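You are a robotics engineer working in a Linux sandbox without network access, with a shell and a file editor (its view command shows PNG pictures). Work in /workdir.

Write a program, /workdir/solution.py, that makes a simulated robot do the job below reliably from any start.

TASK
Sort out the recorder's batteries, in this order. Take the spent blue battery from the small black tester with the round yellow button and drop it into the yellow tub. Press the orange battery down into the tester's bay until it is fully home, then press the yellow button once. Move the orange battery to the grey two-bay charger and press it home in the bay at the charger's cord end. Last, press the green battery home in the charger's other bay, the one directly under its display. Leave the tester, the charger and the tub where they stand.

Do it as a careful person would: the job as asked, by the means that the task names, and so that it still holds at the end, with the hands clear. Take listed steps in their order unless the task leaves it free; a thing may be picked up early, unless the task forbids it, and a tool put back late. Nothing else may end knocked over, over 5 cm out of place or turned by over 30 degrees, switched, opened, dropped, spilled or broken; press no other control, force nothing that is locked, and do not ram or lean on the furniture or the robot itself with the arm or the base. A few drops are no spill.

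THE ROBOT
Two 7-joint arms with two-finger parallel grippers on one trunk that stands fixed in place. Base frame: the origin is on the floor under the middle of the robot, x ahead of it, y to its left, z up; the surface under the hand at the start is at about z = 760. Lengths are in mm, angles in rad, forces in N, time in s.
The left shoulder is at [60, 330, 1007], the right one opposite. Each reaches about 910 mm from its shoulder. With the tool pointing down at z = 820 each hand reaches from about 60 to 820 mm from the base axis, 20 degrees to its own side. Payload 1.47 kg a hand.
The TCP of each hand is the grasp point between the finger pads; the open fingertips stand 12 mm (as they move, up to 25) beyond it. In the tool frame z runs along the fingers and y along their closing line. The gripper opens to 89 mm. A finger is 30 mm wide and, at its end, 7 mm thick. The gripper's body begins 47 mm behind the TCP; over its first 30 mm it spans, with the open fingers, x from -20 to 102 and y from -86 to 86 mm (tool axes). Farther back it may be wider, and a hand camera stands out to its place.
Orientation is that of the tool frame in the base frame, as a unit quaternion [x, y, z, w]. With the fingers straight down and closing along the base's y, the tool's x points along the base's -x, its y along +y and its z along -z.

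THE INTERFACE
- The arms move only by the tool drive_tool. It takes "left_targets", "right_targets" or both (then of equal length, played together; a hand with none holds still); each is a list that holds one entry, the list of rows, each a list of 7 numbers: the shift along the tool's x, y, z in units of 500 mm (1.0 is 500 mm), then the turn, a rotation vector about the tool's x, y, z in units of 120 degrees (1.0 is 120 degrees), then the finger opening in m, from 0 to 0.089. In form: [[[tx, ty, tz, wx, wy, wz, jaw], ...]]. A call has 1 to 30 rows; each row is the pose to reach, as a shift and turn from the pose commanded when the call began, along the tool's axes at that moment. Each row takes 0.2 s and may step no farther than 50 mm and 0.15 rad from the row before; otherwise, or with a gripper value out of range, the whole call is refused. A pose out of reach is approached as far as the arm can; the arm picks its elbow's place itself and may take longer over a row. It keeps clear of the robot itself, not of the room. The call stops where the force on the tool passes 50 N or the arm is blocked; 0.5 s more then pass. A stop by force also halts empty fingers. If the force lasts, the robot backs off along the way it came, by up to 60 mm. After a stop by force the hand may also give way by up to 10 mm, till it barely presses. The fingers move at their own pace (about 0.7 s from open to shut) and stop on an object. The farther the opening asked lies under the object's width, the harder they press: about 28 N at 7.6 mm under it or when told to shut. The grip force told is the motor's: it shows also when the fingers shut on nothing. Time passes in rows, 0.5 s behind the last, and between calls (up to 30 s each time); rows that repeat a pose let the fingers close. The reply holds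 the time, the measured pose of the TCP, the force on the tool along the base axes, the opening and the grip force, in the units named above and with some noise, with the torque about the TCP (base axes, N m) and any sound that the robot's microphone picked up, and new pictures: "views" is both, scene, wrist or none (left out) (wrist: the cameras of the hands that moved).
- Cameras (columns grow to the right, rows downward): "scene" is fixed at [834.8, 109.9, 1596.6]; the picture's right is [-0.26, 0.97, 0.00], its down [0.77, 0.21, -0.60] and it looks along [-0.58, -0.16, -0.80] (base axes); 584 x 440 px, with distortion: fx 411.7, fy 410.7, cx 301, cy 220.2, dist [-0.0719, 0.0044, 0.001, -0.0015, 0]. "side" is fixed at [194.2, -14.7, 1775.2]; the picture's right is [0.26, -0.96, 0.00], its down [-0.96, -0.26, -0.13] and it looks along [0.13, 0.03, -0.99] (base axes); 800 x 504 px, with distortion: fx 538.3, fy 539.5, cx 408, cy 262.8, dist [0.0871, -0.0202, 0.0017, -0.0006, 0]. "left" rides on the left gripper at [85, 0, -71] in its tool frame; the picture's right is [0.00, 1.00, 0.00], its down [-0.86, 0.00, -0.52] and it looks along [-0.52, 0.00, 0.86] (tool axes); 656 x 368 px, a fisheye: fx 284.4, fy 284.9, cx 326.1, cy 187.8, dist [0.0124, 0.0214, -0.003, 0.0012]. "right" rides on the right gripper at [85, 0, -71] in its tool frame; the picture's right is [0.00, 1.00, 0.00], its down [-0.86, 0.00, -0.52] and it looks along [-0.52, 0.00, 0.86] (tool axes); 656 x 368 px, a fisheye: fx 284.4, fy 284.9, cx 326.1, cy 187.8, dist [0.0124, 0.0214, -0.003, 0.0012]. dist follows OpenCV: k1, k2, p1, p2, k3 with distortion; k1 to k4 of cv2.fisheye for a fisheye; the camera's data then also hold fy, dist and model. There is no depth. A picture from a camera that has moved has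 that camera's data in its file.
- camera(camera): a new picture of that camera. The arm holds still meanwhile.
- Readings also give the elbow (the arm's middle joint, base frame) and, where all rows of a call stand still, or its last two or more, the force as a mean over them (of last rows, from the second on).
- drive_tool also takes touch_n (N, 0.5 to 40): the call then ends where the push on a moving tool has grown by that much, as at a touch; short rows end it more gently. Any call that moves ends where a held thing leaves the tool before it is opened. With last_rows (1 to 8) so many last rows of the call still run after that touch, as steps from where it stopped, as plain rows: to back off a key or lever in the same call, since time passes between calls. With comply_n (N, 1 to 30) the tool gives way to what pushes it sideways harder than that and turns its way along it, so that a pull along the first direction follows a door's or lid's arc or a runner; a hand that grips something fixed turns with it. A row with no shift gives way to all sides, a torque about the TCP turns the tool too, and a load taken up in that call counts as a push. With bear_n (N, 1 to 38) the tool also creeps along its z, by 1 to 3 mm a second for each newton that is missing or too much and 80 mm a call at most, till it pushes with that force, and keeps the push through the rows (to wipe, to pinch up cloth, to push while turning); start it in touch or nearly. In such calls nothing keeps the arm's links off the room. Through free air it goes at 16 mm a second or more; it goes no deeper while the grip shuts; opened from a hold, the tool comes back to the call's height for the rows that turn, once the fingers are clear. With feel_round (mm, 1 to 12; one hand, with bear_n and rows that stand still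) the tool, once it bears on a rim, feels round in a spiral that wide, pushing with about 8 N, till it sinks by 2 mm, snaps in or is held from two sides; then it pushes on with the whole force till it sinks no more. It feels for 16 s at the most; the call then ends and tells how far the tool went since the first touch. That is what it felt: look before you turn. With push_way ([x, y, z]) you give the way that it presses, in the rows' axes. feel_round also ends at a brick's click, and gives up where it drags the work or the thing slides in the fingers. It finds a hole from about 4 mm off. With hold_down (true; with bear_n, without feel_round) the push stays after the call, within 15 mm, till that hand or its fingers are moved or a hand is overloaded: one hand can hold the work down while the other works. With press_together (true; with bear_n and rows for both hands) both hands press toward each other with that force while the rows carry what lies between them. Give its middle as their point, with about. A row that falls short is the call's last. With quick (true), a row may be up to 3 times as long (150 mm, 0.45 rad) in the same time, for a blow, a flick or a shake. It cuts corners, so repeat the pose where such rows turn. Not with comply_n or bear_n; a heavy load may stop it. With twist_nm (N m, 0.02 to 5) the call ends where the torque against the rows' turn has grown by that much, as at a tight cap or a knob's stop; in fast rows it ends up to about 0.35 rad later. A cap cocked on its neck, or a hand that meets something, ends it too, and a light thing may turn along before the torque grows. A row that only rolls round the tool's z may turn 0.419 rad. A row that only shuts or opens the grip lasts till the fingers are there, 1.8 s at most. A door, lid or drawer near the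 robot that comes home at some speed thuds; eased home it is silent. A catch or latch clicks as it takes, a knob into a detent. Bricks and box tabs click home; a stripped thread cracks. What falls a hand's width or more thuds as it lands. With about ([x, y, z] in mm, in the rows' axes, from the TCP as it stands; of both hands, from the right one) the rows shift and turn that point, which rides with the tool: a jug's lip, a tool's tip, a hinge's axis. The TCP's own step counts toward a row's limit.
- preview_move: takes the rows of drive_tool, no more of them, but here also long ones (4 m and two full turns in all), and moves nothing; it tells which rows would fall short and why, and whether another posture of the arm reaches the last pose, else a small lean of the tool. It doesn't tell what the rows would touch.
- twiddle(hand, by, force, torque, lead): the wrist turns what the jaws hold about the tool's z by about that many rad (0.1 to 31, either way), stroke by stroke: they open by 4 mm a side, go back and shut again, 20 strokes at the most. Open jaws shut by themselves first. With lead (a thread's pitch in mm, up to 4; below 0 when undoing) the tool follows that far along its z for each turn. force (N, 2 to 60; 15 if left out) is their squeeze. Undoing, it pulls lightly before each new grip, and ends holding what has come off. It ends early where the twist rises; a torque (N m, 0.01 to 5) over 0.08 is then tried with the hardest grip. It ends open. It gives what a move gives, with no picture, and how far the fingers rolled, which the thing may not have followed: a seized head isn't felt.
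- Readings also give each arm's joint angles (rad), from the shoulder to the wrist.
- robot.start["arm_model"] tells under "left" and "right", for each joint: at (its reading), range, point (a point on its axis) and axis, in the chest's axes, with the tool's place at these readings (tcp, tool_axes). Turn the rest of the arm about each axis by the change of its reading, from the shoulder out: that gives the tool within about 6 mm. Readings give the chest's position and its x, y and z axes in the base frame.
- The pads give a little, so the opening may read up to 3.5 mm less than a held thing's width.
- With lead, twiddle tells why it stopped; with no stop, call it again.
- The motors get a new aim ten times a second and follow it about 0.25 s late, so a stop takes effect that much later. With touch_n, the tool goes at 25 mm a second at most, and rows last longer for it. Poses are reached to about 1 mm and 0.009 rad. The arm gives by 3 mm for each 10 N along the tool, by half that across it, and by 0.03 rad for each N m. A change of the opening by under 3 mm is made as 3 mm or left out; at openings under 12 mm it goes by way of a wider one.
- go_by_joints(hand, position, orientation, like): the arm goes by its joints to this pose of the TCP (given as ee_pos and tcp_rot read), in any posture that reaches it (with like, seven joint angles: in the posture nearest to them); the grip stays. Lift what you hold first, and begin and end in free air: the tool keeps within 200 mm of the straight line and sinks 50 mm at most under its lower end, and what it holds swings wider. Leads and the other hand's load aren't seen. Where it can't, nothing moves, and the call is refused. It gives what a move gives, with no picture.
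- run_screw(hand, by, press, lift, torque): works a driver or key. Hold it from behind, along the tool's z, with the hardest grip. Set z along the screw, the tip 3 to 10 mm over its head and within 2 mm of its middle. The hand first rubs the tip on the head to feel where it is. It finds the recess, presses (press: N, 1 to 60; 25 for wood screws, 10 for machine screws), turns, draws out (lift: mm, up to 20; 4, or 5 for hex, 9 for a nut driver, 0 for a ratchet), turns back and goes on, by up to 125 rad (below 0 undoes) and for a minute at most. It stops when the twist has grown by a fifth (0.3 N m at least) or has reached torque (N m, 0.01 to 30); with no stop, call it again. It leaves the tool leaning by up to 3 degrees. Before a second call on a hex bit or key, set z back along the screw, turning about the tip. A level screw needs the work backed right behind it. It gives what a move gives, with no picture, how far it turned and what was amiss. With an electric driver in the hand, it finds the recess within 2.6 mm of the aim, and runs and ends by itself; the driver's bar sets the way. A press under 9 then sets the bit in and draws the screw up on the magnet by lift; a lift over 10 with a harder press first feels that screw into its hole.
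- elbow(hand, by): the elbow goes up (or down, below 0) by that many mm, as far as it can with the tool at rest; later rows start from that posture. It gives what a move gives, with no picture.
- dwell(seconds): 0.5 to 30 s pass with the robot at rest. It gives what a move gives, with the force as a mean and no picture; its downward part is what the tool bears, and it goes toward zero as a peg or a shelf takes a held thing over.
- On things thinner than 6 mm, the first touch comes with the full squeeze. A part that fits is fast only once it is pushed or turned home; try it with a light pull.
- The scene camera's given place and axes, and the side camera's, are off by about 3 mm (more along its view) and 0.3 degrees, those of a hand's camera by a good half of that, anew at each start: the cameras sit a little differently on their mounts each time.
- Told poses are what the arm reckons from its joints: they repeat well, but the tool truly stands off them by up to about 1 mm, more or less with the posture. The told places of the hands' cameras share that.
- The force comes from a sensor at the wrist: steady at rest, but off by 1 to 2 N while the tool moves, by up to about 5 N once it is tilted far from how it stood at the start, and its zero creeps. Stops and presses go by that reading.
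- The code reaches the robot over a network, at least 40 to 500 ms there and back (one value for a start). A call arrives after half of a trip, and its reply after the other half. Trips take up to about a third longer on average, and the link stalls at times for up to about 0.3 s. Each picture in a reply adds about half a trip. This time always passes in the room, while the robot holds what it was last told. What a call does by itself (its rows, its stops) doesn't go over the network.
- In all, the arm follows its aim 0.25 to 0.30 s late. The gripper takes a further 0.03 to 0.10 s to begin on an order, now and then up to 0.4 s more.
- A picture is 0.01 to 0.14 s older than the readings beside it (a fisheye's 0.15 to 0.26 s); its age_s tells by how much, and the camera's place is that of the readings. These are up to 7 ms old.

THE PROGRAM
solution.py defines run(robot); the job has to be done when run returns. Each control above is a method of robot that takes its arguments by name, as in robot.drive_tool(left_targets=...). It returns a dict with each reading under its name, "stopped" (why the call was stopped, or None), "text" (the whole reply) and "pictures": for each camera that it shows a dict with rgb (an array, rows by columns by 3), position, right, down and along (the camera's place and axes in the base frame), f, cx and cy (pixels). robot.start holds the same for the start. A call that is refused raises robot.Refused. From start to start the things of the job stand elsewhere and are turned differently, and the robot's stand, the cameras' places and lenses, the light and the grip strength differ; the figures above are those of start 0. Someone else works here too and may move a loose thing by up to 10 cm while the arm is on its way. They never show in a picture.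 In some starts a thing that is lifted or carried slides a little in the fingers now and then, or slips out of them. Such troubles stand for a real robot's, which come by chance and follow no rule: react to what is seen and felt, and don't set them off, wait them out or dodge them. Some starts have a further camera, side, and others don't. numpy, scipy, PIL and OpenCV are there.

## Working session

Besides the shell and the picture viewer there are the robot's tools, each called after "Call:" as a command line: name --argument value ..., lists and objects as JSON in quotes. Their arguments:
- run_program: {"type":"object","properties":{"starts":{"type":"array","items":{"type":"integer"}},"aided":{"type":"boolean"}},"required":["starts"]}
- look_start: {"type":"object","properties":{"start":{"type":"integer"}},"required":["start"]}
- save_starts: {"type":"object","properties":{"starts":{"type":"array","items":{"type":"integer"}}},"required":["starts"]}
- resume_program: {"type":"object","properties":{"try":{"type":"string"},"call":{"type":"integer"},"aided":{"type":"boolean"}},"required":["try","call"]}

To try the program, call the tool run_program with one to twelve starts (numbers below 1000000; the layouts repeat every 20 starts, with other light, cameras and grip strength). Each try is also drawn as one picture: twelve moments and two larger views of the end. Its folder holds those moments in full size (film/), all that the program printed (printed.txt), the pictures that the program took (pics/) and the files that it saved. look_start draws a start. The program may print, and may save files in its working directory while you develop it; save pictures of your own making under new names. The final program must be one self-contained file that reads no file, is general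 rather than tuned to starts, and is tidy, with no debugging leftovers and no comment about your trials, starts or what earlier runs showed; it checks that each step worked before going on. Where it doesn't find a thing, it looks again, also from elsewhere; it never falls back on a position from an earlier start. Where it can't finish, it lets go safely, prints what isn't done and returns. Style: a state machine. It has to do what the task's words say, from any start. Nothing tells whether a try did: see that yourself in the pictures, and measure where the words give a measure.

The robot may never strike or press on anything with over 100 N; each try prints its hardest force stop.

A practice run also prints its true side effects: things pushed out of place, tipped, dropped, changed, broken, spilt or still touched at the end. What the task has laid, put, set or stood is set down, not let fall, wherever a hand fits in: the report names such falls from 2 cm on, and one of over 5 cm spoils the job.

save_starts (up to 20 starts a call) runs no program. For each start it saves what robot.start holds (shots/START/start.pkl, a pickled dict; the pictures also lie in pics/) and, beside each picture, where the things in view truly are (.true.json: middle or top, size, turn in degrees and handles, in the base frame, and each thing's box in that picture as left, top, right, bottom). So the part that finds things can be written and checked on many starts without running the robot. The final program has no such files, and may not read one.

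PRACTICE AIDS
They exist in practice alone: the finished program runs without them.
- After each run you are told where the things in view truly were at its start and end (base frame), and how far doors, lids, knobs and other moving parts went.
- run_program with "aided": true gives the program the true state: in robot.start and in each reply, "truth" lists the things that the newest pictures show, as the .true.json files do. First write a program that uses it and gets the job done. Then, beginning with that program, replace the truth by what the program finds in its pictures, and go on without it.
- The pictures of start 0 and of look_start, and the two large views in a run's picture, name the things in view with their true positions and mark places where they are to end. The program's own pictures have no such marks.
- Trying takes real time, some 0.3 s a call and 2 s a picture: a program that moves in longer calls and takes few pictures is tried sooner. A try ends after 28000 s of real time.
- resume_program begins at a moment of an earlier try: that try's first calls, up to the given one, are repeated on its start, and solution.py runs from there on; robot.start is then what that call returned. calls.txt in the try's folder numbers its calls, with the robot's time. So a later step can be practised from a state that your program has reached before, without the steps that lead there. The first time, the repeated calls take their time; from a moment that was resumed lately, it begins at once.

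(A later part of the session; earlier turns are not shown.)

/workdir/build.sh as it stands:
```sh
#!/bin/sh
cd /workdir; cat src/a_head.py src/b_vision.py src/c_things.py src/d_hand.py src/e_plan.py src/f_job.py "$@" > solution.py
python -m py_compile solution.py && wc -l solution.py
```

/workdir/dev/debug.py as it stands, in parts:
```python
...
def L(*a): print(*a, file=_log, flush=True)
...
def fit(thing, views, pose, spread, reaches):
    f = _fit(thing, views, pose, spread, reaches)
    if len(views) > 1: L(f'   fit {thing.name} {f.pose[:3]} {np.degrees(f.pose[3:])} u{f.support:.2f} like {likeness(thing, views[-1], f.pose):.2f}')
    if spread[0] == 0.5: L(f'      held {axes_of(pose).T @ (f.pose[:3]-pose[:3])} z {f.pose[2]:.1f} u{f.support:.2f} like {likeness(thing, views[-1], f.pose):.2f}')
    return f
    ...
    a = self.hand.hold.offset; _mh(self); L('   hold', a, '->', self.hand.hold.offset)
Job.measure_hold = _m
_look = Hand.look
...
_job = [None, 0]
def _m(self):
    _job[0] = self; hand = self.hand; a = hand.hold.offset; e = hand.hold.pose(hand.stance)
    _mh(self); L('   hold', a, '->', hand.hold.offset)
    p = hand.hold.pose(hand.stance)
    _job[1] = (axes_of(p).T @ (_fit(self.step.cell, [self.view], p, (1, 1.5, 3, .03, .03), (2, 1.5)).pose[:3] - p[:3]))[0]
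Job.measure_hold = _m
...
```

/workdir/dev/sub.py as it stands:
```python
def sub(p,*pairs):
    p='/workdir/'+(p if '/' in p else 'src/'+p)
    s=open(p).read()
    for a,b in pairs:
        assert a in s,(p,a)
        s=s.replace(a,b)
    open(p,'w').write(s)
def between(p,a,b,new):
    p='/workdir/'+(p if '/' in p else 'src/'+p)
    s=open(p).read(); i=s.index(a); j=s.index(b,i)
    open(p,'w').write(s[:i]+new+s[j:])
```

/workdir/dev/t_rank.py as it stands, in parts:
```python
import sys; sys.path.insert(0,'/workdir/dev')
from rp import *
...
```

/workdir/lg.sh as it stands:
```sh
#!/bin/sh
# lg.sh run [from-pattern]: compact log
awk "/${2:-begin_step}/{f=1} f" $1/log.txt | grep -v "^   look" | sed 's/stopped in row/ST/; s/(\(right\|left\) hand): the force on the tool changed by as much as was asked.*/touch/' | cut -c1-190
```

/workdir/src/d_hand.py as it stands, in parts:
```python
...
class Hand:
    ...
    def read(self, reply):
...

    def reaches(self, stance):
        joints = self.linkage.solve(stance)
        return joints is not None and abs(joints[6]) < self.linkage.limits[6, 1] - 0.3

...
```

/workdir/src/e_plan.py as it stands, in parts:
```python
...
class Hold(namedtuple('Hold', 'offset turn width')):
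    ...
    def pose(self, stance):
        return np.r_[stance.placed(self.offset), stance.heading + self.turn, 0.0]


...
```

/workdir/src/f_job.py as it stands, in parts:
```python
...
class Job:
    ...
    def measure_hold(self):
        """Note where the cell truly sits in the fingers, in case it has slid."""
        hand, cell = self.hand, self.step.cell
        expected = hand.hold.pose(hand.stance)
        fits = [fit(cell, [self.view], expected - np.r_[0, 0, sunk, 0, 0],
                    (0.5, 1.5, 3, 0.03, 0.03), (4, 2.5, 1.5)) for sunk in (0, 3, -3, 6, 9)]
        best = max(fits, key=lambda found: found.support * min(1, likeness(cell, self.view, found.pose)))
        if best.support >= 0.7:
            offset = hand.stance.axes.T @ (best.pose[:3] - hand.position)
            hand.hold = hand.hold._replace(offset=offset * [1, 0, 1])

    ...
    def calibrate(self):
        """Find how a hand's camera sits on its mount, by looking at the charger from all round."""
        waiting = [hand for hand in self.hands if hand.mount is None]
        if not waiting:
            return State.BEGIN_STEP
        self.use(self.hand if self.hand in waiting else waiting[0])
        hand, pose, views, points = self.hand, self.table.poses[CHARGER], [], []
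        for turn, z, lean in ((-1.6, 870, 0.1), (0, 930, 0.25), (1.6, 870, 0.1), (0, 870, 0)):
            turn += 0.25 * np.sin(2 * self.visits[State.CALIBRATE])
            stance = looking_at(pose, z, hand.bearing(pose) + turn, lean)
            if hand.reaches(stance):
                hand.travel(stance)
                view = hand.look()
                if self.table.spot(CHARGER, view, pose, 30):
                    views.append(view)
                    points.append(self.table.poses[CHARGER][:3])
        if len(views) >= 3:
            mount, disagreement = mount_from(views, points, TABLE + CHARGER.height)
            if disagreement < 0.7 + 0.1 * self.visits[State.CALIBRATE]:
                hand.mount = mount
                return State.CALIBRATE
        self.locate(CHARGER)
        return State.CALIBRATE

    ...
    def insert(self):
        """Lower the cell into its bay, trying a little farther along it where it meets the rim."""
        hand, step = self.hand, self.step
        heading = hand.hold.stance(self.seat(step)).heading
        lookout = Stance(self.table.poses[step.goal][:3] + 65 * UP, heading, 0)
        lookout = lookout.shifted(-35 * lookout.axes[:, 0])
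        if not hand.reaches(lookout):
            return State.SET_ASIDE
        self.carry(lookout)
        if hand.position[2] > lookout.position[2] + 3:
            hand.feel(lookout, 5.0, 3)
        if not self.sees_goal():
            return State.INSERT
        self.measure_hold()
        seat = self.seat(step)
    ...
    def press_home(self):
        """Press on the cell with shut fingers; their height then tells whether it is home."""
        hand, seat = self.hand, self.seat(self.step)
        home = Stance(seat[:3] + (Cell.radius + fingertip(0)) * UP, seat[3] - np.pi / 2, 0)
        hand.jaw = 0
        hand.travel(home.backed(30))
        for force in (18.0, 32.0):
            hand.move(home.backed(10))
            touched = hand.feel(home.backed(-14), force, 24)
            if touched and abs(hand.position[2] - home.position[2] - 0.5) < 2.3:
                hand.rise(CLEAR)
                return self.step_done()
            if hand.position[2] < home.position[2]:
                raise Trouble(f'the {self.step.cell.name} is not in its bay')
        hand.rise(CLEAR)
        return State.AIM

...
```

Call:
run_program --starts '[7,4,12,14,15,16,17,18,19]'

```text
start 7: the program ran to its end; ended at 310 s after 176 calls; force stops 0; side effects: none; picture: runs/018_start7/film.png
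truly, at the start (base frame, mm): alkaline battery middle [569.0, -90.0, 779.0], turned 90.0 degrees; used battery tub middle [372.0, -52.0, 803.0], turned 110.0 degrees; rechargeable battery middle [462.0, -57.0, 767.0], turned 89.0 degrees; tester bay top [569.0, -90.0, 771.0], turned 90.0 degrees; test key middle [599.0, -69.0, 781.0], slid to -0.0 (shut 0.0, open 1.0); rear charger bay top [487.0, 48.0, 777.0], turned 94.0 degrees; rechargeable battery middle [701.0, 217.0, 767.0], turned 33.0 degrees; front charger bay top [509.0, 50.0, 777.0], turned 94.0 degrees; card backup drive plug middle [337.0, 208.0, 828.0], turned 90.0 degrees; battery charger plug middle [337.0, 112.0, 828.0], turned 90.0 degrees; headphones middle [421.0, -250.0, 800.0], turned 90.0 degrees; card backup drive cord middle [400.0, 232.0, 768.0]; copy key middle [554.0, 248.0, 792.0], slid to -0.0 (shut 0.0, open 1.0); battery charger cord middle [394.0, 81.0, 768.0]; card backup drive middle [530.0, 250.0, 776.0], turned 85.0 degrees; battery charger middle [515.0, 50.0, 773.0], turned 94.0 degrees
truly, at the end (base frame, mm): alkaline battery middle [370.0, -54.0, 771.0], turned 129.0 degrees; used battery tub middle [372.0, -52.0, 803.0], turned 110.0 degrees; rechargeable battery middle [487.0, 48.0, 785.0], turned 94.0 degrees; tester bay top [569.0, -89.0, 771.0], turned 90.0 degrees; test key middle [599.0, -67.0, 781.0], slid to -0.0 (shut 0.0, open 1.0); rear charger bay top [487.0, 48.0, 777.0], turned 94.0 degrees; rechargeable battery middle [509.0, 49.0, 785.0], turned 94.0 degrees; front charger bay top [509.0, 50.0, 777.0], turned 94.0 degrees; card backup drive plug middle [337.0, 208.0, 828.0], turned 90.0 degrees; headphones middle [421.0, -250.0, 800.0], turned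 90.0 degrees; card backup drive cord middle [400.0, 232.0, 768.0]; battery charger plug middle [337.0, 112.0, 828.0], turned 90.0 degrees; headphone cable middle [429.0, -469.0, 762.0]; card backup drive middle [530.0, 250.0, 776.0], turned 85.0 degrees; copy key middle [554.0, 248.0, 792.0], slid to -0.0 (shut 0.0, open 1.0); battery charger cord middle [394.0, 81.0, 768.0]
truly, parts that move: test key slides from 0 (shut) to 1 (open) mm: -0 at the start, -0 to -0 on the way, -0 at the end; copy key slides from 0 (shut) to 1 (open) mm: -0 at the start, -0 to -0 on the way, -0 at the end; red wing screw turns from 0 (shut) to 120 (open) degrees: 0 at the start, 0 to 0 on the way, 0 at the end; desk stand clutch turns from 0 (shut) to 120 (open) degrees: 0 at the start, 0 to 0 on the way, 0 at the end
The job is done.

start 4: the program ran to its end; ended at 344 s after 191 calls; force stops 0; side effects: none; picture: runs/018_start4/film.png
truly, at the start (base frame, mm): alkaline battery middle [469.0, -140.0, 779.0], turned 90.0 degrees; used battery tub middle [240.0, -134.0, 803.0], turned -40.0 degrees; rechargeable battery middle [350.0, -109.0, 767.0], turned 131.0 degrees; tester bay top [469.0, -140.0, 771.0], turned 90.0 degrees; test key middle [499.0, -119.0, 781.0], slid to -0.0 (shut 0.0, open 1.0); rear charger bay top [387.0, -2.0, 777.0], turned 94.0 degrees; rechargeable battery middle [456.0, 100.0, 767.0], turned -174.0 degrees; front charger bay top [409.0, 0.0, 777.0], turned 94.0 degrees; battery charger plug middle [237.0, 62.0, 828.0], turned 90.0 degrees; card backup drive plug middle [237.0, 158.0, 828.0], turned 90.0 degrees; battery charger middle [415.0, 0.0, 773.0], turned 94.0 degrees; copy key middle [454.0, 198.0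, 792.0], slid to -0.0 (shut 0.0, open 1.0); battery charger cord middle [294.0, 31.0, 768.0]; card backup drive middle [430.0, 200.0, 776.0], turned 85.0 degrees; card backup drive cord middle [300.0, 182.0, 768.0]; memory card middle [549.0, 117.0, 761.0], turned 102.0 degrees
truly, at the end (base frame, mm): alkaline battery middle [238.0, -135.0, 771.0], turned 130.0 degrees; used battery tub middle [240.0, -134.0, 803.0], turned -40.0 degrees; rechargeable battery middle [390.0, -2.0, 785.0], turned 94.0 degrees; tester bay top [469.0, -138.0, 771.0], turned 90.0 degrees; test key middle [499.0, -117.0, 781.0], slid to -0.0 (shut 0.0, open 1.0); rear charger bay top [389.0, -2.0, 777.0], turned 93.0 degrees; rechargeable battery middle [412.0, -2.0, 785.0], turned 93.0 degrees; front charger bay top [411.0, -1.0, 777.0], turned 93.0 degrees; headphones middle [321.0, -300.0, 800.0], turned 90.0 degrees; card backup drive plug middle [237.0, 158.0, 828.0], turned 90.0 degrees; copy key middle [454.0, 198.0, 792.0], slid to -0.0 (shut 0.0, open 1.0); card backup drive middle [430.0, 200.0, 776.0], turned 85.0 degrees; card backup drive cord middle [300.0, 182.0, 768.0]; headphone cable middle [329.0, -519.0, 762.0]; battery charger plug middle [237.0, 62.0, 828.0], turned 90.0 degrees; battery tray middle [580.0, 300.0, 767.0], turned 90.0 degrees
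truly, parts that move: test key slides from 0 (shut) to 1 (open) mm: -0 at the start, -0 to -0 on the way, -0 at the end; copy key slides from 0 (shut) to 1 (open) mm: -0 at the start, -0 to -0 on the way, -0 at the end
The job is done.

start 12: the program ran to its end; ended at 327 s after 182 calls; force stops 0; side effects: none; picture: runs/018_start12/film.png
truly, at the start (base frame, mm): alkaline battery middle [519.0, -140.0, 779.0], turned 90.0 degrees; used battery tub middle [329.0, -82.0, 803.0], turned -72.0 degrees; rechargeable battery middle [450.0, -133.0, 767.0], turned -125.0 degrees; tester bay top [519.0, -140.0, 771.0], turned 90.0 degrees; test key middle [549.0, -119.0, 781.0], slid to -0.0 (shut 0.0, open 1.0); rear charger bay top [437.0, -2.0, 777.0], turned 94.0 degrees; rechargeable battery middle [569.0, 56.0, 767.0], turned -44.0 degrees; front charger bay top [459.0, 0.0, 777.0], turned 94.0 degrees; card backup drive plug middle [287.0, 158.0, 828.0], turned 90.0 degrees; battery charger plug middle [287.0, 62.0, 828.0], turned 90.0 degrees; card backup drive cord middle [350.0, 182.0, 768.0]; battery charger cord middle [344.0, 31.0, 768.0]; copy key middle [504.0, 198.0, 792.0], slid to -0.0 (shut 0.0, open 1.0); card backup drive middle [480.0, 200.0, 776.0], turned 85.0 degrees; battery charger middle [465.0, 0.0, 773.0], turned 94.0 degrees; headphones middle [371.0, -300.0, 800.0], turned 90.0 degrees
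truly, at the end (base frame, mm): alkaline battery middle [327.0, -82.0, 771.0], turned 129.0 degrees; used battery tub middle [329.0, -82.0, 803.0], turned -72.0 degrees; rechargeable battery middle [438.0, -2.0, 785.0], turned 94.0 degrees; tester bay top [521.0, -137.0, 771.0], turned 92.0 degrees; test key middle [551.0, -115.0, 781.0], slid to -0.0 (shut 0.0, open 1.0); rear charger bay top [438.0, -2.0, 777.0], turned 94.0 degrees; rechargeable battery middle [460.0, 0.0, 785.0], turned 94.0 degrees; front charger bay top [459.0, 0.0, 777.0], turned 94.0 degrees; headphones middle [371.0, -300.0, 800.0], turned 90.0 degrees; card backup drive plug middle [287.0, 158.0, 828.0], turned 90.0 degrees; card backup drive cord middle [350.0, 182.0, 768.0]; headphone cable middle [379.0, -520.0, 762.0]; copy key middle [504.0, 198.0, 792.0], slid to -0.0 (shut 0.0, open 1.0); card backup drive middle [480.0, 200.0, 776.0], turned 85.0 degrees; battery charger plug middle [287.0, 62.0, 828.0], turned 90.0 degrees; headphone plug middle [496.0, -590.0, 764.0], turned 90.0 degrees
truly, parts that move: test key slides from 0 (shut) to 1 (open) mm: -0 at the start, -0 to -0 on the way, -0 at the end; copy key slides from 0 (shut) to 1 (open) mm: -0 at the start, -0 to -0 on the way, -0 at the end
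The job is done.

start 14: the program ran to its end; ended at 386 s after 226 calls; force stops 0; side effects: none; picture: runs/018_start14/film.png
truly, at the start (base frame, mm): alkaline battery middle [469.0, -190.0, 779.0], turned 90.0 degrees; used battery tub middle [284.0, -160.0, 803.0], turned 5.0 degrees; rechargeable battery middle [381.0, -224.0, 767.0], turned 13.0 degrees; tester bay top [469.0, -190.0, 771.0], turned 90.0 degrees; test key middle [499.0, -169.0, 781.0], slid to -0.0 (shut 0.0, open 1.0); rear charger bay top [387.0, -52.0, 777.0], turned 94.0 degrees; rechargeable battery middle [562.0, 2.0, 767.0], turned 103.0 degrees; front charger bay top [409.0, -50.0, 777.0], turned 94.0 degrees; battery charger plug middle [237.0, 12.0, 828.0], turned 90.0 degrees; card backup drive plug middle [237.0, 108.0, 828.0], turned 90.0 degrees; headphones middle [321.0, -350.0, 800.0], turned 90.0 degrees; battery charger cord middle [294.0, -19.0, 768.0]; battery charger middle [415.0, -50.0, 773.0], turned 94.0 degrees; card backup drive cord middle [300.0, 132.0, 768.0]; copy key middle [454.0, 148.0, 792.0], slid to -0.0 (shut 0.0, open 1.0); card backup drive middle [430.0, 150.0, 776.0], turned 85.0 degrees
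truly, at the end (base frame, mm): alkaline battery middle [238.0, -203.0, 771.0], turned 131.0 degrees; used battery tub middle [236.0, -199.0, 803.0], turned 6.0 degrees; rechargeable battery middle [388.0, -51.0, 785.0], turned 94.0 degrees; tester bay top [471.0, -188.0, 771.0], turned 89.0 degrees; test key middle [502.0, -167.0, 781.0], slid to -0.0 (shut 0.0, open 1.0); rear charger bay top [387.0, -51.0, 777.0], turned 94.0 degrees; rechargeable battery middle [409.0, -49.0, 785.0], turned 94.0 degrees; front charger bay top [409.0, -50.0, 777.0], turned 94.0 degrees; headphones middle [321.0, -350.0, 800.0], turned 90.0 degrees; card backup drive plug middle [237.0, 108.0, 828.0], turned 90.0 degrees; copy key middle [454.0, 148.0, 792.0], slid to -0.0 (shut 0.0, open 1.0); card backup drive middle [430.0, 150.0, 776.0], turned 85.0 degrees; card backup drive cord middle [300.0, 132.0, 768.0]; headphone cable middle [329.0, -569.0, 762.0]; battery tester middle [492.0, -188.0, 770.0], turned 89.0 degrees; battery tray middle [580.0, 250.0, 767.0], turned 90.0 degrees
truly, parts that move: test key slides from 0 (shut) to 1 (open) mm: -0 at the start, -0 to -0 on the way, -0 at the end; copy key slides from 0 (shut) to 1 (open) mm: -0 at the start, -0 to -0 on the way, -0 at the end; power switch slides from 0 (shut) to 9 (open) mm: 0 at the start, 0 to 0 on the way, 0 at the end
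The job is done.

start 15: the program ran to its end; ended at 436 s after 216 calls; force stops 0; side effects: none; picture: runs/018_start15/film.png
truly, at the start (base frame, mm): alkaline battery middle [519.0, -140.0, 779.0], turned 90.0 degrees; used battery tub middle [279.0, -79.0, 803.0], turned -144.0 degrees; rechargeable battery middle [379.0, -71.0, 767.0], turned -65.0 degrees; tester bay top [519.0, -140.0, 771.0], turned 90.0 degrees; test key middle [549.0, -119.0, 781.0], slid to -0.0 (shut 0.0, open 1.0); rear charger bay top [437.0, -2.0, 777.0], turned 94.0 degrees; rechargeable battery middle [568.0, 60.0, 767.0], turned 7.0 degrees; front charger bay top [459.0, 0.0, 777.0], turned 94.0 degrees; card backup drive plug middle [287.0, 158.0, 828.0], turned 90.0 degrees; battery charger plug middle [287.0, 62.0, 828.0], turned 90.0 degrees; headphones middle [371.0, -300.0, 800.0], turned 90.0 degrees; card backup drive cord middle [350.0, 182.0, 768.0]; battery charger cord middle [344.0, 31.0, 768.0]; copy key middle [504.0, 198.0, 792.0], slid to -0.0 (shut 0.0, open 1.0); card backup drive middle [480.0, 200.0, 776.0], turned 85.0 degrees; battery charger middle [465.0, 0.0, 773.0], turned 94.0 degrees
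truly, at the end (base frame, mm): alkaline battery middle [278.0, -80.0, 771.0], turned 130.0 degrees; used battery tub middle [279.0, -79.0, 803.0], turned -144.0 degrees; rechargeable battery middle [439.0, -3.0, 785.0], turned 94.0 degrees; tester bay top [518.0, -138.0, 771.0], turned 90.0 degrees; test key middle [548.0, -117.0, 781.0], slid to -0.0 (shut 0.0, open 1.0); rear charger bay top [439.0, -3.0, 777.0], turned 94.0 degrees; rechargeable battery middle [462.0, -2.0, 785.0], turned 94.0 degrees; front charger bay top [461.0, -1.0, 777.0], turned 94.0 degrees; headphones middle [371.0, -300.0, 800.0], turned 90.0 degrees; card backup drive plug middle [287.0, 158.0, 828.0], turned 90.0 degrees; card backup drive cord middle [350.0, 182.0, 768.0]; headphone cable middle [379.0, -519.0, 762.0]; copy key middle [504.0, 198.0, 792.0], slid to -0.0 (shut 0.0, open 1.0); card backup drive middle [480.0, 200.0, 776.0], turned 85.0 degrees; battery charger plug middle [287.0, 62.0, 828.0], turned 90.0 degrees; headphone plug middle [496.0, -590.0, 764.0], turned 90.0 degrees
truly, parts that move: test key slides from 0 (shut) to 1 (open) mm: -0 at the start, -0 to -0 on the way, -0 at the end; copy key slides from 0 (shut) to 1 (open) mm: -0 at the start, -0 to -0 on the way, -0 at the end
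The job is done.

start 16: the program ran to its end; ended at 426 s after 219 calls; force stops 0; side effects: none; picture: runs/018_start16/film.png
truly, at the start (base frame, mm): alkaline battery middle [569.0, -140.0, 779.0], turned 90.0 degrees; used battery tub middle [339.0, -127.0, 803.0], turned -88.0 degrees; rechargeable battery middle [494.0, -155.0, 767.0], turned 4.0 degrees; tester bay top [569.0, -140.0, 771.0], turned 90.0 degrees; test key middle [599.0, -119.0, 781.0], slid to -0.0 (shut 0.0, open 1.0); rear charger bay top [487.0, -2.0, 777.0], turned 94.0 degrees; rechargeable battery middle [685.0, 178.0, 767.0], turned -48.0 degrees; front charger bay top [509.0, 0.0, 777.0], turned 94.0 degrees; battery charger plug middle [337.0, 62.0, 828.0], turned 90.0 degrees; card backup drive plug middle [337.0, 158.0, 828.0], turned 90.0 degrees; battery charger cord middle [394.0, 31.0, 768.0]; card backup drive cord middle [400.0, 182.0, 768.0]; battery charger middle [515.0, 0.0, 773.0], turned 94.0 degrees; headphones middle [421.0, -300.0, 800.0], turned 90.0 degrees; copy key middle [554.0, 198.0, 792.0], slid to -0.0 (shut 0.0, open 1.0); card backup drive middle [530.0, 200.0, 776.0], turned 85.0 degrees
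truly, at the end (base frame, mm): alkaline battery middle [337.0, -126.0, 771.0], turned 130.0 degrees; used battery tub middle [339.0, -127.0, 803.0], turned -88.0 degrees; rechargeable battery middle [488.0, -1.0, 785.0], turned 94.0 degrees; tester bay top [569.0, -138.0, 771.0], turned 90.0 degrees; test key middle [598.0, -117.0, 781.0], slid to -0.0 (shut 0.0, open 1.0); rear charger bay top [487.0, -2.0, 777.0], turned 94.0 degrees; rechargeable battery middle [510.0, -1.0, 785.0], turned 94.0 degrees; front charger bay top [509.0, 0.0, 777.0], turned 94.0 degrees; headphones middle [421.0, -300.0, 800.0], turned 90.0 degrees; card backup drive plug middle [337.0, 158.0, 828.0], turned 90.0 degrees; card backup drive cord middle [400.0, 182.0, 768.0]; headphone cable middle [429.0, -519.0, 762.0]; battery charger plug middle [337.0, 62.0, 828.0], turned 90.0 degrees; card backup drive middle [530.0, 200.0, 776.0], turned 85.0 degrees; copy key middle [554.0, 198.0, 792.0], slid to -0.0 (shut 0.0, open 1.0); headphone plug middle [546.0, -590.0, 764.0], turned 90.0 degrees
truly, parts that move: test key slides from 0 (shut) to 1 (open) mm: -0 at the start, -0 to -0 on the way, -0 at the end; copy key slides from 0 (shut) to 1 (open) mm: -0 at the start, -0 to -0 on the way, -0 at the end; desk stand clutch turns from 0 (shut) to 120 (open) degrees: 0 at the start, 0 to 0 on the way, 0 at the end
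The job is done.

start 17: the program ran to its end; ended at 343 s after 190 calls; force stops 0; side effects: none; picture: runs/018_start17/film.png
truly, at the start (base frame, mm): alkaline battery middle [519.0, -140.0, 779.0], turned 90.0 degrees; used battery tub middle [316.0, -135.0, 803.0], turned 155.0 degrees; rechargeable battery middle [441.0, -94.0, 767.0], turned -47.0 degrees; tester bay top [519.0, -140.0, 771.0], turned 90.0 degrees; test key middle [549.0, -119.0, 781.0], slid to -0.0 (shut 0.0, open 1.0); rear charger bay top [437.0, -2.0, 777.0], turned 94.0 degrees; rechargeable battery middle [565.0, 47.0, 767.0], turned -12.0 degrees; front charger bay top [459.0, 0.0, 777.0], turned 94.0 degrees; card backup drive plug middle [287.0, 158.0, 828.0], turned 90.0 degrees; battery charger plug middle [287.0, 62.0, 828.0], turned 90.0 degrees; copy key middle [504.0, 198.0, 792.0], slid to -0.0 (shut 0.0, open 1.0); card backup drive middle [480.0, 200.0, 776.0], turned 85.0 degrees; headphones middle [371.0, -300.0, 800.0], turned 90.0 degrees; battery charger middle [465.0, 0.0, 773.0], turned 94.0 degrees; card backup drive cord middle [350.0, 182.0, 768.0]; battery charger cord middle [344.0, 31.0, 768.0]
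truly, at the end (base frame, mm): alkaline battery middle [315.0, -135.0, 771.0], turned 130.0 degrees; used battery tub middle [316.0, -135.0, 803.0], turned 155.0 degrees; rechargeable battery middle [438.0, 0.0, 785.0], turned 94.0 degrees; tester bay top [520.0, -139.0, 771.0], turned 90.0 degrees; test key middle [550.0, -118.0, 781.0], slid to -0.0 (shut 0.0, open 1.0); rear charger bay top [438.0, -1.0, 777.0], turned 94.0 degrees; rechargeable battery middle [461.0, 0.0, 785.0], turned 94.0 degrees; front charger bay top [460.0, 1.0, 777.0], turned 94.0 degrees; headphones middle [371.0, -300.0, 800.0], turned 90.0 degrees; card backup drive plug middle [287.0, 158.0, 828.0], turned 90.0 degrees; card backup drive cord middle [350.0, 182.0, 768.0]; headphone cable middle [379.0, -519.0, 762.0]; copy key middle [504.0, 198.0, 792.0], slid to -0.0 (shut 0.0, open 1.0); card backup drive middle [480.0, 200.0, 776.0], turned 85.0 degrees; battery charger plug middle [287.0, 62.0, 828.0], turned 90.0 degrees; headphone plug middle [496.0, -590.0, 764.0], turned 90.0 degrees
truly, parts that move: test key slides from 0 (shut) to 1 (open) mm: -0 at the start, -0 to -0 on the way, -0 at the end; copy key slides from 0 (shut) to 1 (open) mm: -0 at the start, -0 to -0 on the way, -0 at the end
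The job is done.

start 18: the program ran to its end; ended at 334 s after 195 calls; force stops 0; side effects: none; picture: runs/018_start18/film.png
truly, at the start (base frame, mm): alkaline battery middle [469.0, -90.0, 779.0], turned 90.0 degrees; used battery tub middle [276.0, -86.0, 803.0], turned 155.0 degrees; rechargeable battery middle [397.0, -92.0, 767.0], turned -55.0 degrees; tester bay top [469.0, -90.0, 771.0], turned 90.0 degrees; test key middle [499.0, -69.0, 781.0], slid to -0.0 (shut 0.0, open 1.0); rear charger bay top [387.0, 48.0, 777.0], turned 94.0 degrees; rechargeable battery middle [590.0, 230.0, 767.0], turned -74.0 degrees; front charger bay top [409.0, 50.0, 777.0], turned 94.0 degrees; battery charger plug middle [237.0, 112.0, 828.0], turned 90.0 degrees; card backup drive plug middle [237.0, 208.0, 828.0], turned 90.0 degrees; battery charger middle [415.0, 50.0, 773.0], turned 94.0 degrees; copy key middle [454.0, 248.0, 792.0], slid to -0.0 (shut 0.0, open 1.0); battery charger cord middle [294.0, 81.0, 768.0]; card backup drive middle [430.0, 250.0, 776.0], turned 85.0 degrees; card backup drive cord middle [300.0, 232.0, 768.0]; headphones middle [321.0, -250.0, 800.0], turned 90.0 degrees
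truly, at the end (base frame, mm): alkaline battery middle [277.0, -86.0, 771.0], turned 129.0 degrees; used battery tub middle [276.0, -86.0, 803.0], turned 155.0 degrees; rechargeable battery middle [388.0, 47.0, 785.0], turned 94.0 degrees; tester bay top [470.0, -87.0, 771.0], turned 90.0 degrees; test key middle [500.0, -66.0, 781.0], slid to -0.0 (shut 0.0, open 1.0); rear charger bay top [388.0, 48.0, 777.0], turned 94.0 degrees; rechargeable battery middle [410.0, 50.0, 785.0], turned 94.0 degrees; front charger bay top [410.0, 49.0, 777.0], turned 94.0 degrees; headphones middle [321.0, -250.0, 800.0], turned 90.0 degrees; card backup drive plug middle [237.0, 208.0, 828.0], turned 90.0 degrees; copy key middle [454.0, 248.0, 792.0], slid to -0.0 (shut 0.0, open 1.0); card backup drive cord middle [300.0, 232.0, 768.0]; card backup drive middle [430.0, 250.0, 776.0], turned 85.0 degrees; headphone cable middle [329.0, -469.0, 762.0]; battery charger plug middle [237.0, 112.0, 828.0], turned 90.0 degrees; headphone plug middle [446.0, -540.0, 764.0], turned 90.0 degrees
truly, parts that move: test key slides from 0 (shut) to 1 (open) mm: -0 at the start, -0 to -0 on the way, -0 at the end; copy key slides from 0 (shut) to 1 (open) mm: -0 at the start, -0 to -0 on the way, -0 at the end; desk stand clutch turns from 0 (shut) to 120 (open) degrees: 0 at the start, 0 to 0 on the way, 0 at the end; desk stand column slides from 0 (shut) to 65 (open) mm: -0 at the start, -0 to -0 on the way, -0 at the end
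The job is done.

start 19: the program ran to its end; ended at 360 s after 205 calls; force stops 0; side effects: none; picture: runs/018_start19/film.png
truly, at the start (base frame, mm): alkaline battery middle [519.0, -140.0, 779.0], turned 90.0 degrees; used battery tub middle [273.0, -77.0, 803.0], turned -76.0 degrees; rechargeable battery middle [327.0, -170.0, 767.0], turned -169.0 degrees; tester bay top [519.0, -140.0, 771.0], turned 90.0 degrees; test key middle [549.0, -119.0, 781.0], slid to -0.0 (shut 0.0, open 1.0); rear charger bay top [437.0, -2.0, 777.0], turned 94.0 degrees; rechargeable battery middle [594.0, 29.0, 767.0], turned 1.0 degrees; front charger bay top [459.0, 0.0, 777.0], turned 94.0 degrees; battery charger plug middle [287.0, 62.0, 828.0], turned 90.0 degrees; card backup drive plug middle [287.0, 158.0, 828.0], turned 90.0 degrees; headphones middle [371.0, -300.0, 800.0], turned 90.0 degrees; battery charger cord middle [344.0, 31.0, 768.0]; battery charger middle [465.0, 0.0, 773.0], turned 94.0 degrees; card backup drive cord middle [350.0, 182.0, 768.0]; copy key middle [504.0, 198.0, 792.0], slid to -0.0 (shut 0.0, open 1.0)
truly, at the end (base frame, mm): alkaline battery middle [271.0, -78.0, 771.0], turned 130.0 degrees; used battery tub middle [273.0, -77.0, 803.0], turned -76.0 degrees; rechargeable battery middle [439.0, -1.0, 785.0], turned 94.0 degrees; tester bay top [518.0, -140.0, 771.0], turned 90.0 degrees; test key middle [547.0, -119.0, 781.0], slid to -0.0 (shut 0.0, open 1.0); rear charger bay top [439.0, 0.0, 777.0], turned 94.0 degrees; rechargeable battery middle [461.0, 0.0, 785.0], turned 94.0 degrees; front charger bay top [461.0, 1.0, 777.0], turned 94.0 degrees; headphones middle [371.0, -300.0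, 800.0], turned 90.0 degrees; card backup drive plug middle [287.0, 158.0, 828.0], turned 90.0 degrees; card backup drive cord middle [350.0, 182.0, 768.0]; headphone cable middle [379.0, -519.0, 762.0]; copy key middle [504.0, 198.0, 792.0], slid to -0.0 (shut 0.0, open 1.0); card backup drive middle [480.0, 200.0, 776.0], turned 85.0 degrees; battery charger plug middle [287.0, 62.0, 828.0], turned 90.0 degrees; headphone plug middle [496.0, -590.0, 764.0], turned 90.0 degrees
truly, parts that move: test key slides from 0 (shut) to 1 (open) mm: -0 at the start, -0 to -0 on the way, -0 at the end; copy key slides from 0 (shut) to 1 (open) mm: -0 at the start, -0 to -0 on the way, -0 at the end
PRESS_HOME: the orange battery is not in its bay
The job is done.
```

```bash
cd /workdir; cat > st.sh <<'E'
#!/bin/sh
# state sequences with the usual stretches abbreviated
for d in "$@"; do echo "${d#runs/}: $(grep '^== ' $d/log.txt | awk '{printf "%s ", $2}' | sed 's/begin_step/|/g; s/find_cell/find/g; s/press_/p_/g; s/calibrate/cal/g; s/straighten survey cal cal cal |/S|/; s/ find aim aim grasp drop check_tub /T/; s/ find aim aim grasp insert find p_home /I/g; s/ p_key /K/; s/ final_check/F/') $(grep 'mount' $d/log.txt | awk '{printf "%s ", $NF}')"; done
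E
./st.sh runs/018_*; grep -h "straight " runs/018_start{7,4}/log.txt; grep "^INS" runs/018_*/log.txt | cut -c10-17,27- | sed 's/touched//'
```

```text
018_start12: S|T|I|K| find aim aim aim aim grasp insert find p_home |I|F  0.40 0.30 
018_start14: S|T| find aim aim aim grasp insert find p_home |K|I| find aim aim aim aim grasp insert find p_home |F  0.48 0.33 
018_start15: S|T| find aim aim grasp insert set_asideI|K|I|I|F  0.50 0.34 
018_start16: straighten survey cal cal cal cal |T|I|K|I| find aim aim aim aim grasp insert find p_home |F  1.36 0.63 0.51 
018_start17: S|T| find aim aim grasp insert set_asideI|K|I|I|F  0.22 0.34 
018_start18: S|T|I|K|I| find aim aim aim aim grasp insert find p_home |F  0.42 0.31 
018_start19: straighten survey cal cal cal cal |T|I|K|Irecover find p_home |I|F  0.81 0.61 0.51 
018_start4: S|T|I|K|I|I|F  0.33 0.25 
018_start7: S|T|I|K|I|I|F  0.27 0.41 
   straight right [-0.1 -0.7 -0.   2.4 -0.   1.4 -0.1] [-0.1 -0.7 -0.   2.4 -0.   1.5 -0.1] [ 330.4 -350.4 1049.9] None 3.6s
   straight left [-0.1 -0.7 -0.   2.4 -0.   1.4 -0.1] [-0.1 -0.7  0.   2.4  0.   1.4 -0.1] [ 330.4  350.4 1049.8] None 7.2s
   straight right [-0.1 -0.7 -0.   2.4  0.   1.4 -0.1] [-0.1 -0.7 -0.   2.4  0.   1.4 -0.1] [ 329.6 -350.5 1049.8] None 3.5s
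   straight left [-0.1 -0.7  0.   2.4  0.   1.4 -0.1] [-0.1 -0.7  0.   2.4 -0.   1.4 -0.1] [ 329.7  349.7 1050.1] None 7.1s
start12/NS right orang tester u 0.51 v -0.34 w 3.33 heldu -0.18  True
start12/NS right orang charger u 0.31 v -0.04 w -0.57 heldu 0.28  False
start12/NS left green charger u 0.13 v -0.08 w 2.06 heldu 0.59  True
start14/NS right orang tester u 0.19 v -0.70 w 8.58 heldu 0.99  True
start14/NS right orang tester u 1.28 v -0.02 w 8.48 heldu 0.99  True
start14/NS right orang tester u -0.82 v -0.16 w 3.18 heldu 0.99  True
start14/NS right orang charger u 0.59 v 0.20 w 8.21 heldu 1.11  True
start14/NS right orang charger u 1.12 v 0.10 w 8.19 heldu 1.11  True
start14/NS right orang charger u -0.66 v 0.62 w -0.51 heldu 1.11  False
start14/NS right green charger u -0.21 v 0.15 w 8.25 heldu 0.78  True
start14/NS right green charger u 1.62 v 0.01 w 8.24 heldu 0.78  True
start14/NS right green charger u -0.70 v -0.09 w 3.54 heldu 0.78  True
start15/NS right orang tester u -0.15 v -0.15 w 3.22 heldu 0.86  True
start15/NS right orang charger u 0.56 v -0.01 w 8.28 heldu 1.15  True
start15/NS right orang charger u 1.59 v 0.06 w 8.17 heldu 1.15  True
start15/NS right orang charger u -1.37 v -0.53 w -0.92 heldu 1.15  False
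start15/NS left green charger u -0.64 v -0.84 w 8.67 heldu -0.53  True
start15/NS left green charger u 1.82 v 0.00 w 9.07 heldu -0.53  True
start15/NS left green charger u -0.68 v -0.14 w 8.77 heldu -0.53  True
start15/NS left green charger u -0.05 v 0.65 w 4.18 heldu -0.53  True
start16/NS right orang tester u 0.22 v -0.58 w 9.08 heldu 0.73  True
start16/NS right orang tester u 1.52 v -0.16 w 8.76 heldu 0.73  True
start16/NS right orang tester u -0.58 v -0.08 w 1.38 heldu 0.73  True
start16/NS right orang charger u -0.07 v -0.35 w 3.02 heldu 1.01  True
start16/NS left green charger u -0.40 v -0.45 w 8.45 heldu -0.21  True
start16/NS left green charger u 0.43 v -0.01 w 1.25 heldu -0.21  True
start17/NS right orang tester u -0.07 v -0.49 w 2.76 heldu 0.45  True
start17/NS right orang charger u 0.20 v 0.35 w -0.50 heldu 0.51  False
start17/NS right green charger u 0.07 v 0.29 w 3.05 heldu 0.44  True
start18/NS right orang tester u 0.78 v 0.39 w 9.40 heldu 0.96  True
start18/NS right orang tester u 0.58 v 0.23 w 9.00 heldu 0.96  True
start18/NS right orang tester u -0.52 v -0.13 w 4.80 heldu 0.96  True
start18/NS right orang charger u -0.27 v 0.86 w -0.16 heldu 0.75  False
start18/NS left green charger u 0.53 v 0.59 w 3.10 heldu -0.29  True
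start19/NS right orang tester u 0.26 v -0.51 w 3.07 heldu -0.75  True
start19/NS right orang charger u 0.19 v 0.40 w -0.05 heldu -0.62  False
start19/NS right green charger u 0.14 v 0.39 w 1.58 heldu -0.63  True
start4/lS right orang tester u -0.90 v -0.19 w 4.13 heldu 0.93  True
start4/lS right orang charger u -0.27 v 0.28 w -0.54 heldu 0.86  False
start4/lS left green charger u -0.75 v 0.11 w 8.07 heldu -0.09  True
start4/lS left green charger u 0.82 v -0.50 w 8.26 heldu -0.09  True
start4/lS left green charger u -1.11 v 0.55 w 8.06 heldu -0.09  True
start4/lS left green charger u -0.48 v -0.27 w 2.77 heldu -0.09  True
start7/lS right orang tester u 0.12 v -0.21 w 2.71 heldu -0.06  True
start7/lS right orang charger u 0.54 v 0.24 w -0.47 heldu -0.58  False
start7/lS left green charger u -0.74 v -0.19 w 2.76 heldu -0.23  True
```

```bash
cd /workdir; ./lg.sh runs/018_start19 "todo=2" | sed -n '/INS/,/begin_step/p' | grep -v "see tub\|see tester" | cut -c1-170; for s in 16 19; do sed -n '/== calibrate/,/begin_step/p' runs/018_start$s/log.txt | grep "see charger\|mount" | cut -c1-110; done; ./lg.sh runs/018_start15 "todo=4" | grep "grip cost\|==\| r " | head -16 | cut -c1-150
```

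```text
INS right orang charger u 0.19 v 0.40 w -0.05 heldu -0.62 touched False
   r 5 zmax 810 to [438.7  -3.9 809.5] h4 l0.01 err [-0.1 -0.1 -0.1] w56.3 q [0.7 0.1 0.7]  
   r 5 zmax 905 to [438.  -4. 905.] h4 l0.01 err [-0.3 -0.5 -0.2] w56.3 q [0.6 0.1 0.7]  
== find_cell t=263 right todo=2
   r 6 zmax 905 to [388.9 -45.2 905. ] h40 l0.25 err [ 0.3 -0.3 -0.4] w56.3 q [0.7 0.1 0. ]  
   see orange battery 110.0 0.5s [438.8  -4.  783.9] 94.0 s1.07 u1.00; [438.9  -4.1 783.6] 94.0 s1.10 u1.00;
   see charger 110.0 0.4s [465.7  -1.7 787.2] 94.1 s1.20 u0.85; [465.7  -1.7 787.2] 94.1 s1.20 u0.85;
== press_home t=266 right todo=2
   r 5 zmax 905 to [437.9  -3.7 905. ] h4 l0.00 err [-0.   0.2  0.4] w0.0 q [0.6 0.1 0.7]  
   r 2 zmax 876 to [437.9  -3.7 845.9] h4 l0.00 err [ 0.3 -0.3 -0.4] w0.0 q [0.7 0.  0.7]  
   r 1 zmax 826 to [437.9  -3.7 825.9] h4 l0.00 err [0.1 0.5 1. ] w0.0 q [0.7 0.  0.6]  
   r 20 zmax 825 to [437.9  -3.7 801.9] h4 l0.00 err [ 0.3 -0.2 12.1] w0.0 q [0.7 0.  0.7] {'touch_n': 18.0} ST 19 touch
== recover t=276 right todo=2
   r 5 zmax 905 to [438.   -3.9 905. ] h4 l0.00 err [-0.6  0.3  0.4] w0.0 q [0.7 0.  0.7]  
== find_cell t=280 right todo=2
   r 5 zmax 905 to [389.9 -45.1 905. ] h40 l0.25 err [ 0.  -0.7  0.3] w0.0 q [0.7 0.  0. ]  
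   see orange battery 110.0 0.7s [438.6  -4.2 783.4] 94.0 s1.10 u1.00; [438.7  -4.3 783.2] 93.8 s1.14 u1.00;
   see charger 110.0 0.5s [465.5  -1.8 787. ] 94.1 s1.21 u0.85; [465.5  -1.8 787. ] 94.1 s1.21 u0.85;
== press_home t=282 right todo=2
   r 5 zmax 905 to [437.8  -3.8 905. ] h4 l0.00 err [-0.4  0.5 -0.6] w0.0 q [0.6 0.1 0.6]  
   r 2 zmax 875 to [437.8  -3.8 845.9] h4 l0.00 err [ 0.2 -0.2  0.6] w0.0 q [0.6 0.1 0.7]  
   r 1 zmax 826 to [437.8  -3.8 825.9] h4 l0.00 err [ 0.5  0.7 -0.2] w0.0 q [0.6 0.1 0.7]  
   r 20 zmax 825 to [437.8  -3.8 801.9] h4 l0.00 err [ 0.3 -0.3 12.4] w0.0 q [0.6 0.1 0.7] {'touch_n': 18.0} ST 19 touch
   r 5 zmax 905 to [437.9  -4.1 905. ] h4 l0.00 err [-0.7 -0.2 -0.3] w0.0 q [0.6 0.1 0.7]  
== begin_step t=294 right todo=1
INS right green charger u 0.14 v 0.39 w 1.58 heldu -0.63 touched True
   r 5 zmax 808 to [461.4  -2.3 808.2] h4 l-0.00 err [0. 0. 0.] w56.3 q [0.6 0.1 0.7]  
   r 5 zmax 905 to [461.8  -2.3 905. ] h4 l-0.00 err [ 0.1 -1.4 -0.1] w56.3 q [0.6 0.1 0.6]  
== find_cell t=338 right todo=1
   r 6 zmax 905 to [411.1 -43.6 905. ] h40 l0.25 err [ 0.1 -0.6 -0.5] w56.3 q [ 0.6  0.1 -0. ]  
   see green battery 110.0 0.4s [460.7  -2.6 782.9] 94.1 s1.16 u1.00; [460.7  -2.4 780.1] 94.1 s1.16 u0.92;
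   see charger 110.0 0.4s [465.6  -1.8 787.7] 94.2 s1.20 u0.77; [465.6  -1.8 787.7] 94.2 s1.20 u0.77;
== press_home t=341 right todo=1
   r 5 zmax 905 to [459.9  -2.2 905. ] h4 l0.00 err [-0.3  0.8  0.8] w0.0 q [0.6 0.1 0.6]  
   r 2 zmax 876 to [459.9  -2.2 845.9] h4 l0.00 err [ 0.   0.7 -0.2] w0.0 q [0.6 0.1 0.7]  
   r 1 zmax 826 to [459.9  -2.2 825.9] h4 l0.00 err [ 0.1 -1.1 -0.1] w0.0 q [0.6 0.1 0.6]  
   r 20 zmax 825 to [459.9  -2.2 801.9] h4 l0.00 err [ 1.1  0.9 12.7] w0.0 q [0.6 0.1 0.7] {'touch_n': 18.0} ST 20 touch
   r 5 zmax 905 to [460.6  -1.3 905. ] h4 l0.00 err [-1.3 -0.4 -0.5] w0.0 q [0.6 0.1 0.6]  
== begin_step t=352 right todo=0
   see charger 30 0.3s [517.5   1.  785.6] 93.8 s1.20 u1.00; [517.5   1.  785.6] 93.8 s1.20 u1.00;
   see charger 30 0.3s [514.2   2.8 787.9] 93.8 s1.20 u1.00; [514.2   2.8 788. ] 93.8 s1.20 u1.00;
   see charger 30 0.3s [512.1  -1.8 786.1] 93.8 s0.74 u1.00; [511.9   1.2 786.2] 93.7 s0.83 u0.62;
   see charger 30 0.3s [513.6   2.6 785.9] 93.7 s1.20 u1.00; [513.6   2.6 785.9] 93.7 s1.20 u1.00;
   mount [ 2.6  1.3 -0.  -1.2  0.6  0.2] 1.36
   see charger 110.0 0.4s [514.5   3.2 787.1] 93.8 s1.20 u1.00; [514.5   3.2 787.1] 93.8 s1.20 u1.00;
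   see charger 30 0.4s [517.7  -0.4 785.6] 93.7 s1.20 u1.00; [517.7  -0.4 785.6] 93.7 s1.20 u1.00;
   see charger 30 0.3s [515.5   3.5 787. ] 93.8 s1.21 u1.00; [515.5   3.5 787. ] 93.8 s1.21 u1.00;
   see charger 30 0.4s [512.   -0.6 786.1] 93.7 s1.20 u1.00; [512.   -0.6 786.1] 93.7 s1.20 u1.00;
   see charger 30 0.2s [514.8   2.6 785.9] 93.7 s1.20 u1.00; [514.8   2.6 785.9] 93.7 s1.20 u1.00;
   mount [ 2.3  1.3 -0.3 -1.8  1.9  0.6] 0.63
   see charger 30 0.2s [517.9  -1.5 784. ] 93.9 s0.89 u0.94; [517.9  -1.5 784. ] 93.9 s0.89 u0.94;
   see charger 30 0.3s [515.7   1.1 783.7] 94.0 s1.19 u1.00; [515.7   1.1 783.7] 94.0 s1.19 u1.00;
   see charger 30 0.2s [511.7  -0.8 783.1] 94.0 s1.18 u1.00; [511.7  -0.8 783.1] 94.0 s1.18 u1.00;
   see charger 30 0.3s [514.7   2.1 783.4] 93.9 s1.19 u1.00; [514.7   2.1 783.4] 93.9 s1.19 u1.00;
   mount [ 2.3  0.  -3.7 -0.3  0.8  0.3] 0.51
   see charger 30 0.8s [465.1  -0.5 783.1] 94.1 s1.21 u1.00; [465.1  -0.5 783.1] 94.1 s1.21 u1.00;
   see charger 30 0.7s [464.9  -1.  784.6] 94.2 s1.21 u1.00; [464.9  -1.  784.7] 94.2 s1.21 u1.00;
   see charger 30 0.9s [466.   -2.7 783.8] 94.1 s0.94 u1.00; [466.   -2.7 783.9] 94.1 s0.94 u1.00;
   see charger 30 0.2s [464.1  -2.2 783.9] 94.0 s1.20 u1.00; [464.1  -2.2 783.9] 94.0 s1.20 u1.00;
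   mount [ 0.6  0.4 -3.2 -0.7  0.5  0.1] 0.81
   see charger 110.0 0.4s [464.7  -1.4 783.9] 94.1 s1.21 u1.00; [464.7  -1.4 783.9] 94.1 s1.21 u1.00;
   see charger 30 0.3s [465.6  -0.4 783. ] 94.0 s1.20 u0.94; [465.6  -0.4 783. ] 94.0 s1.20 u0.94;
   see charger 30 0.3s [464.6  -1.  783.9] 94.1 s1.21 u1.00; [464.6  -1.  784.1] 94.1 s1.21 u1.00;
   see charger 30 0.4s [465.7  -2.8 783.7] 94.1 s1.20 u1.00; [465.7  -2.8 783.7] 94.1 s1.20 u1.00;
   see charger 30 0.2s [464.3  -1.7 783.4] 94.0 s1.21 u1.00; [464.3  -1.7 783.5] 94.0 s1.21 u1.00;
   mount [ 0.4  0.7 -3.5  0.3  0.9  0.3] 0.61
   see charger 30 0.3s [464.6   0.9 786.8] 94.7 s0.92 u0.94; [464.6   0.9 786.8] 94.7 s0.92 u0.94;
   see charger 30 0.4s [466.6  -1.5 787.3] 94.7 s1.21 u1.00; [466.6  -1.5 787.4] 94.7 s1.21 u1.00;
   see charger 30 0.2s [467.7   0.6 786.2] 94.7 s1.20 u1.00; [467.7   0.6 786.3] 94.7 s1.20 u1.00;
   see charger 30 0.3s [465.9  -1.  786.1] 94.6 s1.21 u1.00; [465.9  -1.  786.1] 94.6 s1.21 u1.00;
   mount [-1.2  1.   0.  -1.5 -0.5 -0.2] 0.51
== begin_step t=142 right todo=4
== find_cell t=142 right todo=4
   r 8 zmax 905 to [ 327.1 -115.4  905. ] h40 l0.25 err [ 0.2 -0.4  0. ] w30.4 q [ 0.1  0.6 -0.4]  
== aim t=153 right todo=4
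   grip cost 3.0 [379.7 -70.  788. ] turn -90 lean 0 off [ 0.   0.  20.8] open 62 rest False direct True 0.2s
   r 3 zmax 903 to [379.7 -70.  898. ] h25 l0.00 err [-0.1  0.9  1. ] w30.4 q [-0.2  0.9  0.1]  
== aim t=159 right todo=4
   grip cost 3.0 [379.7 -70.1 788. ] turn -90 lean 0 off [ 0.   0.  20.8] open 62 rest False direct True 0.2s
== grasp t=159 right todo=4
   r 1 zmax 898 to [379.7 -70.1 898. ] h25 l0.00 err [-0.1  0.3  0.2] w62.4 q [-0.2  0.9  0.1]  
   r 15 zmax 874 to [379.7 -70.1 788. ] h25 l0.00 err [-0.  -0.4 -0.4] w62.4 q [-0.2  0.9  0.5] {'touch_n': 4.0} 
   r 5 zmax 788 to [379.7 -70.5 787.6] h26 l0.00 err [0.  0.2 0.3] w50.4 q [-0.2  0.9  0.5]  
   r 3 zmax 835 to [379.8 -70.3 835. ] h25 l-0.00 err [-0.4 -0.2  0.3] w50.4 q [-0.3  1.   0.3]  
== insert t=171 right todo=4
== set_aside t=171 right todo=4
   r 13 zmax 835 to [ 440. -100.  835.] h121 l0.00 err [ 0.4 -0.3  0.5] w50.4 q [-0.5  1.1 -1.3]  
```

```bash
cd /workdir/dev; cat > /tmp/ed.py <<'E'
import sys; sys.path.insert(0,'/workdir/dev')
from sub import *
sub('d_hand.py',('''    def reaches(self, stance):
''','''    def reaches(self, stance, spare=0.3):
        """Whether the arm gets to a stance, with this much of the wrist's turn to spare."""
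'''),("self.linkage.limits[6, 1] - 0.3","self.linkage.limits[6, 1] - spare"))
sub('f_job.py',("if not hand.reaches(lookout):","if not hand.reaches(lookout, 0.15):"),
("(0.5, 1.5, 3, 0.03, 0.03)","(1.0, 1.5, 3, 0.03, 0.03)"),
("hand.hold._replace(offset=offset * [1, 0, 1])","hand.hold._replace(offset=offset)"),
("if touched and abs(hand.position[2] - home.position[2] - 0.5) < 2.3:","if touched and -3.3 < hand.position[2] - home.position[2] < 2.8:"),
("disagreement < 0.7 + 0.1 *","disagreement < 0.9 + 0.1 *"))
sub('dev/debug.py',("if spread[0] == 0.5: L(","if spread[0] == 1.0: L("))
s=open('/workdir/dev/debug.py').read()
i=s.index("    p = hand.hold.pose(hand.stance)\n    _job[1]"); j=s.index("Job.measure_hold = _m",i)
s=s[:i]+"    _job[1] = hand.hold.offset[1]\n"+s[j:]
open('/workdir/dev/debug.py','w').write(s)
E
python /tmp/ed.py; cd ..; ./build.sh dev/debug.py
```

```text
1385 solution.py
```

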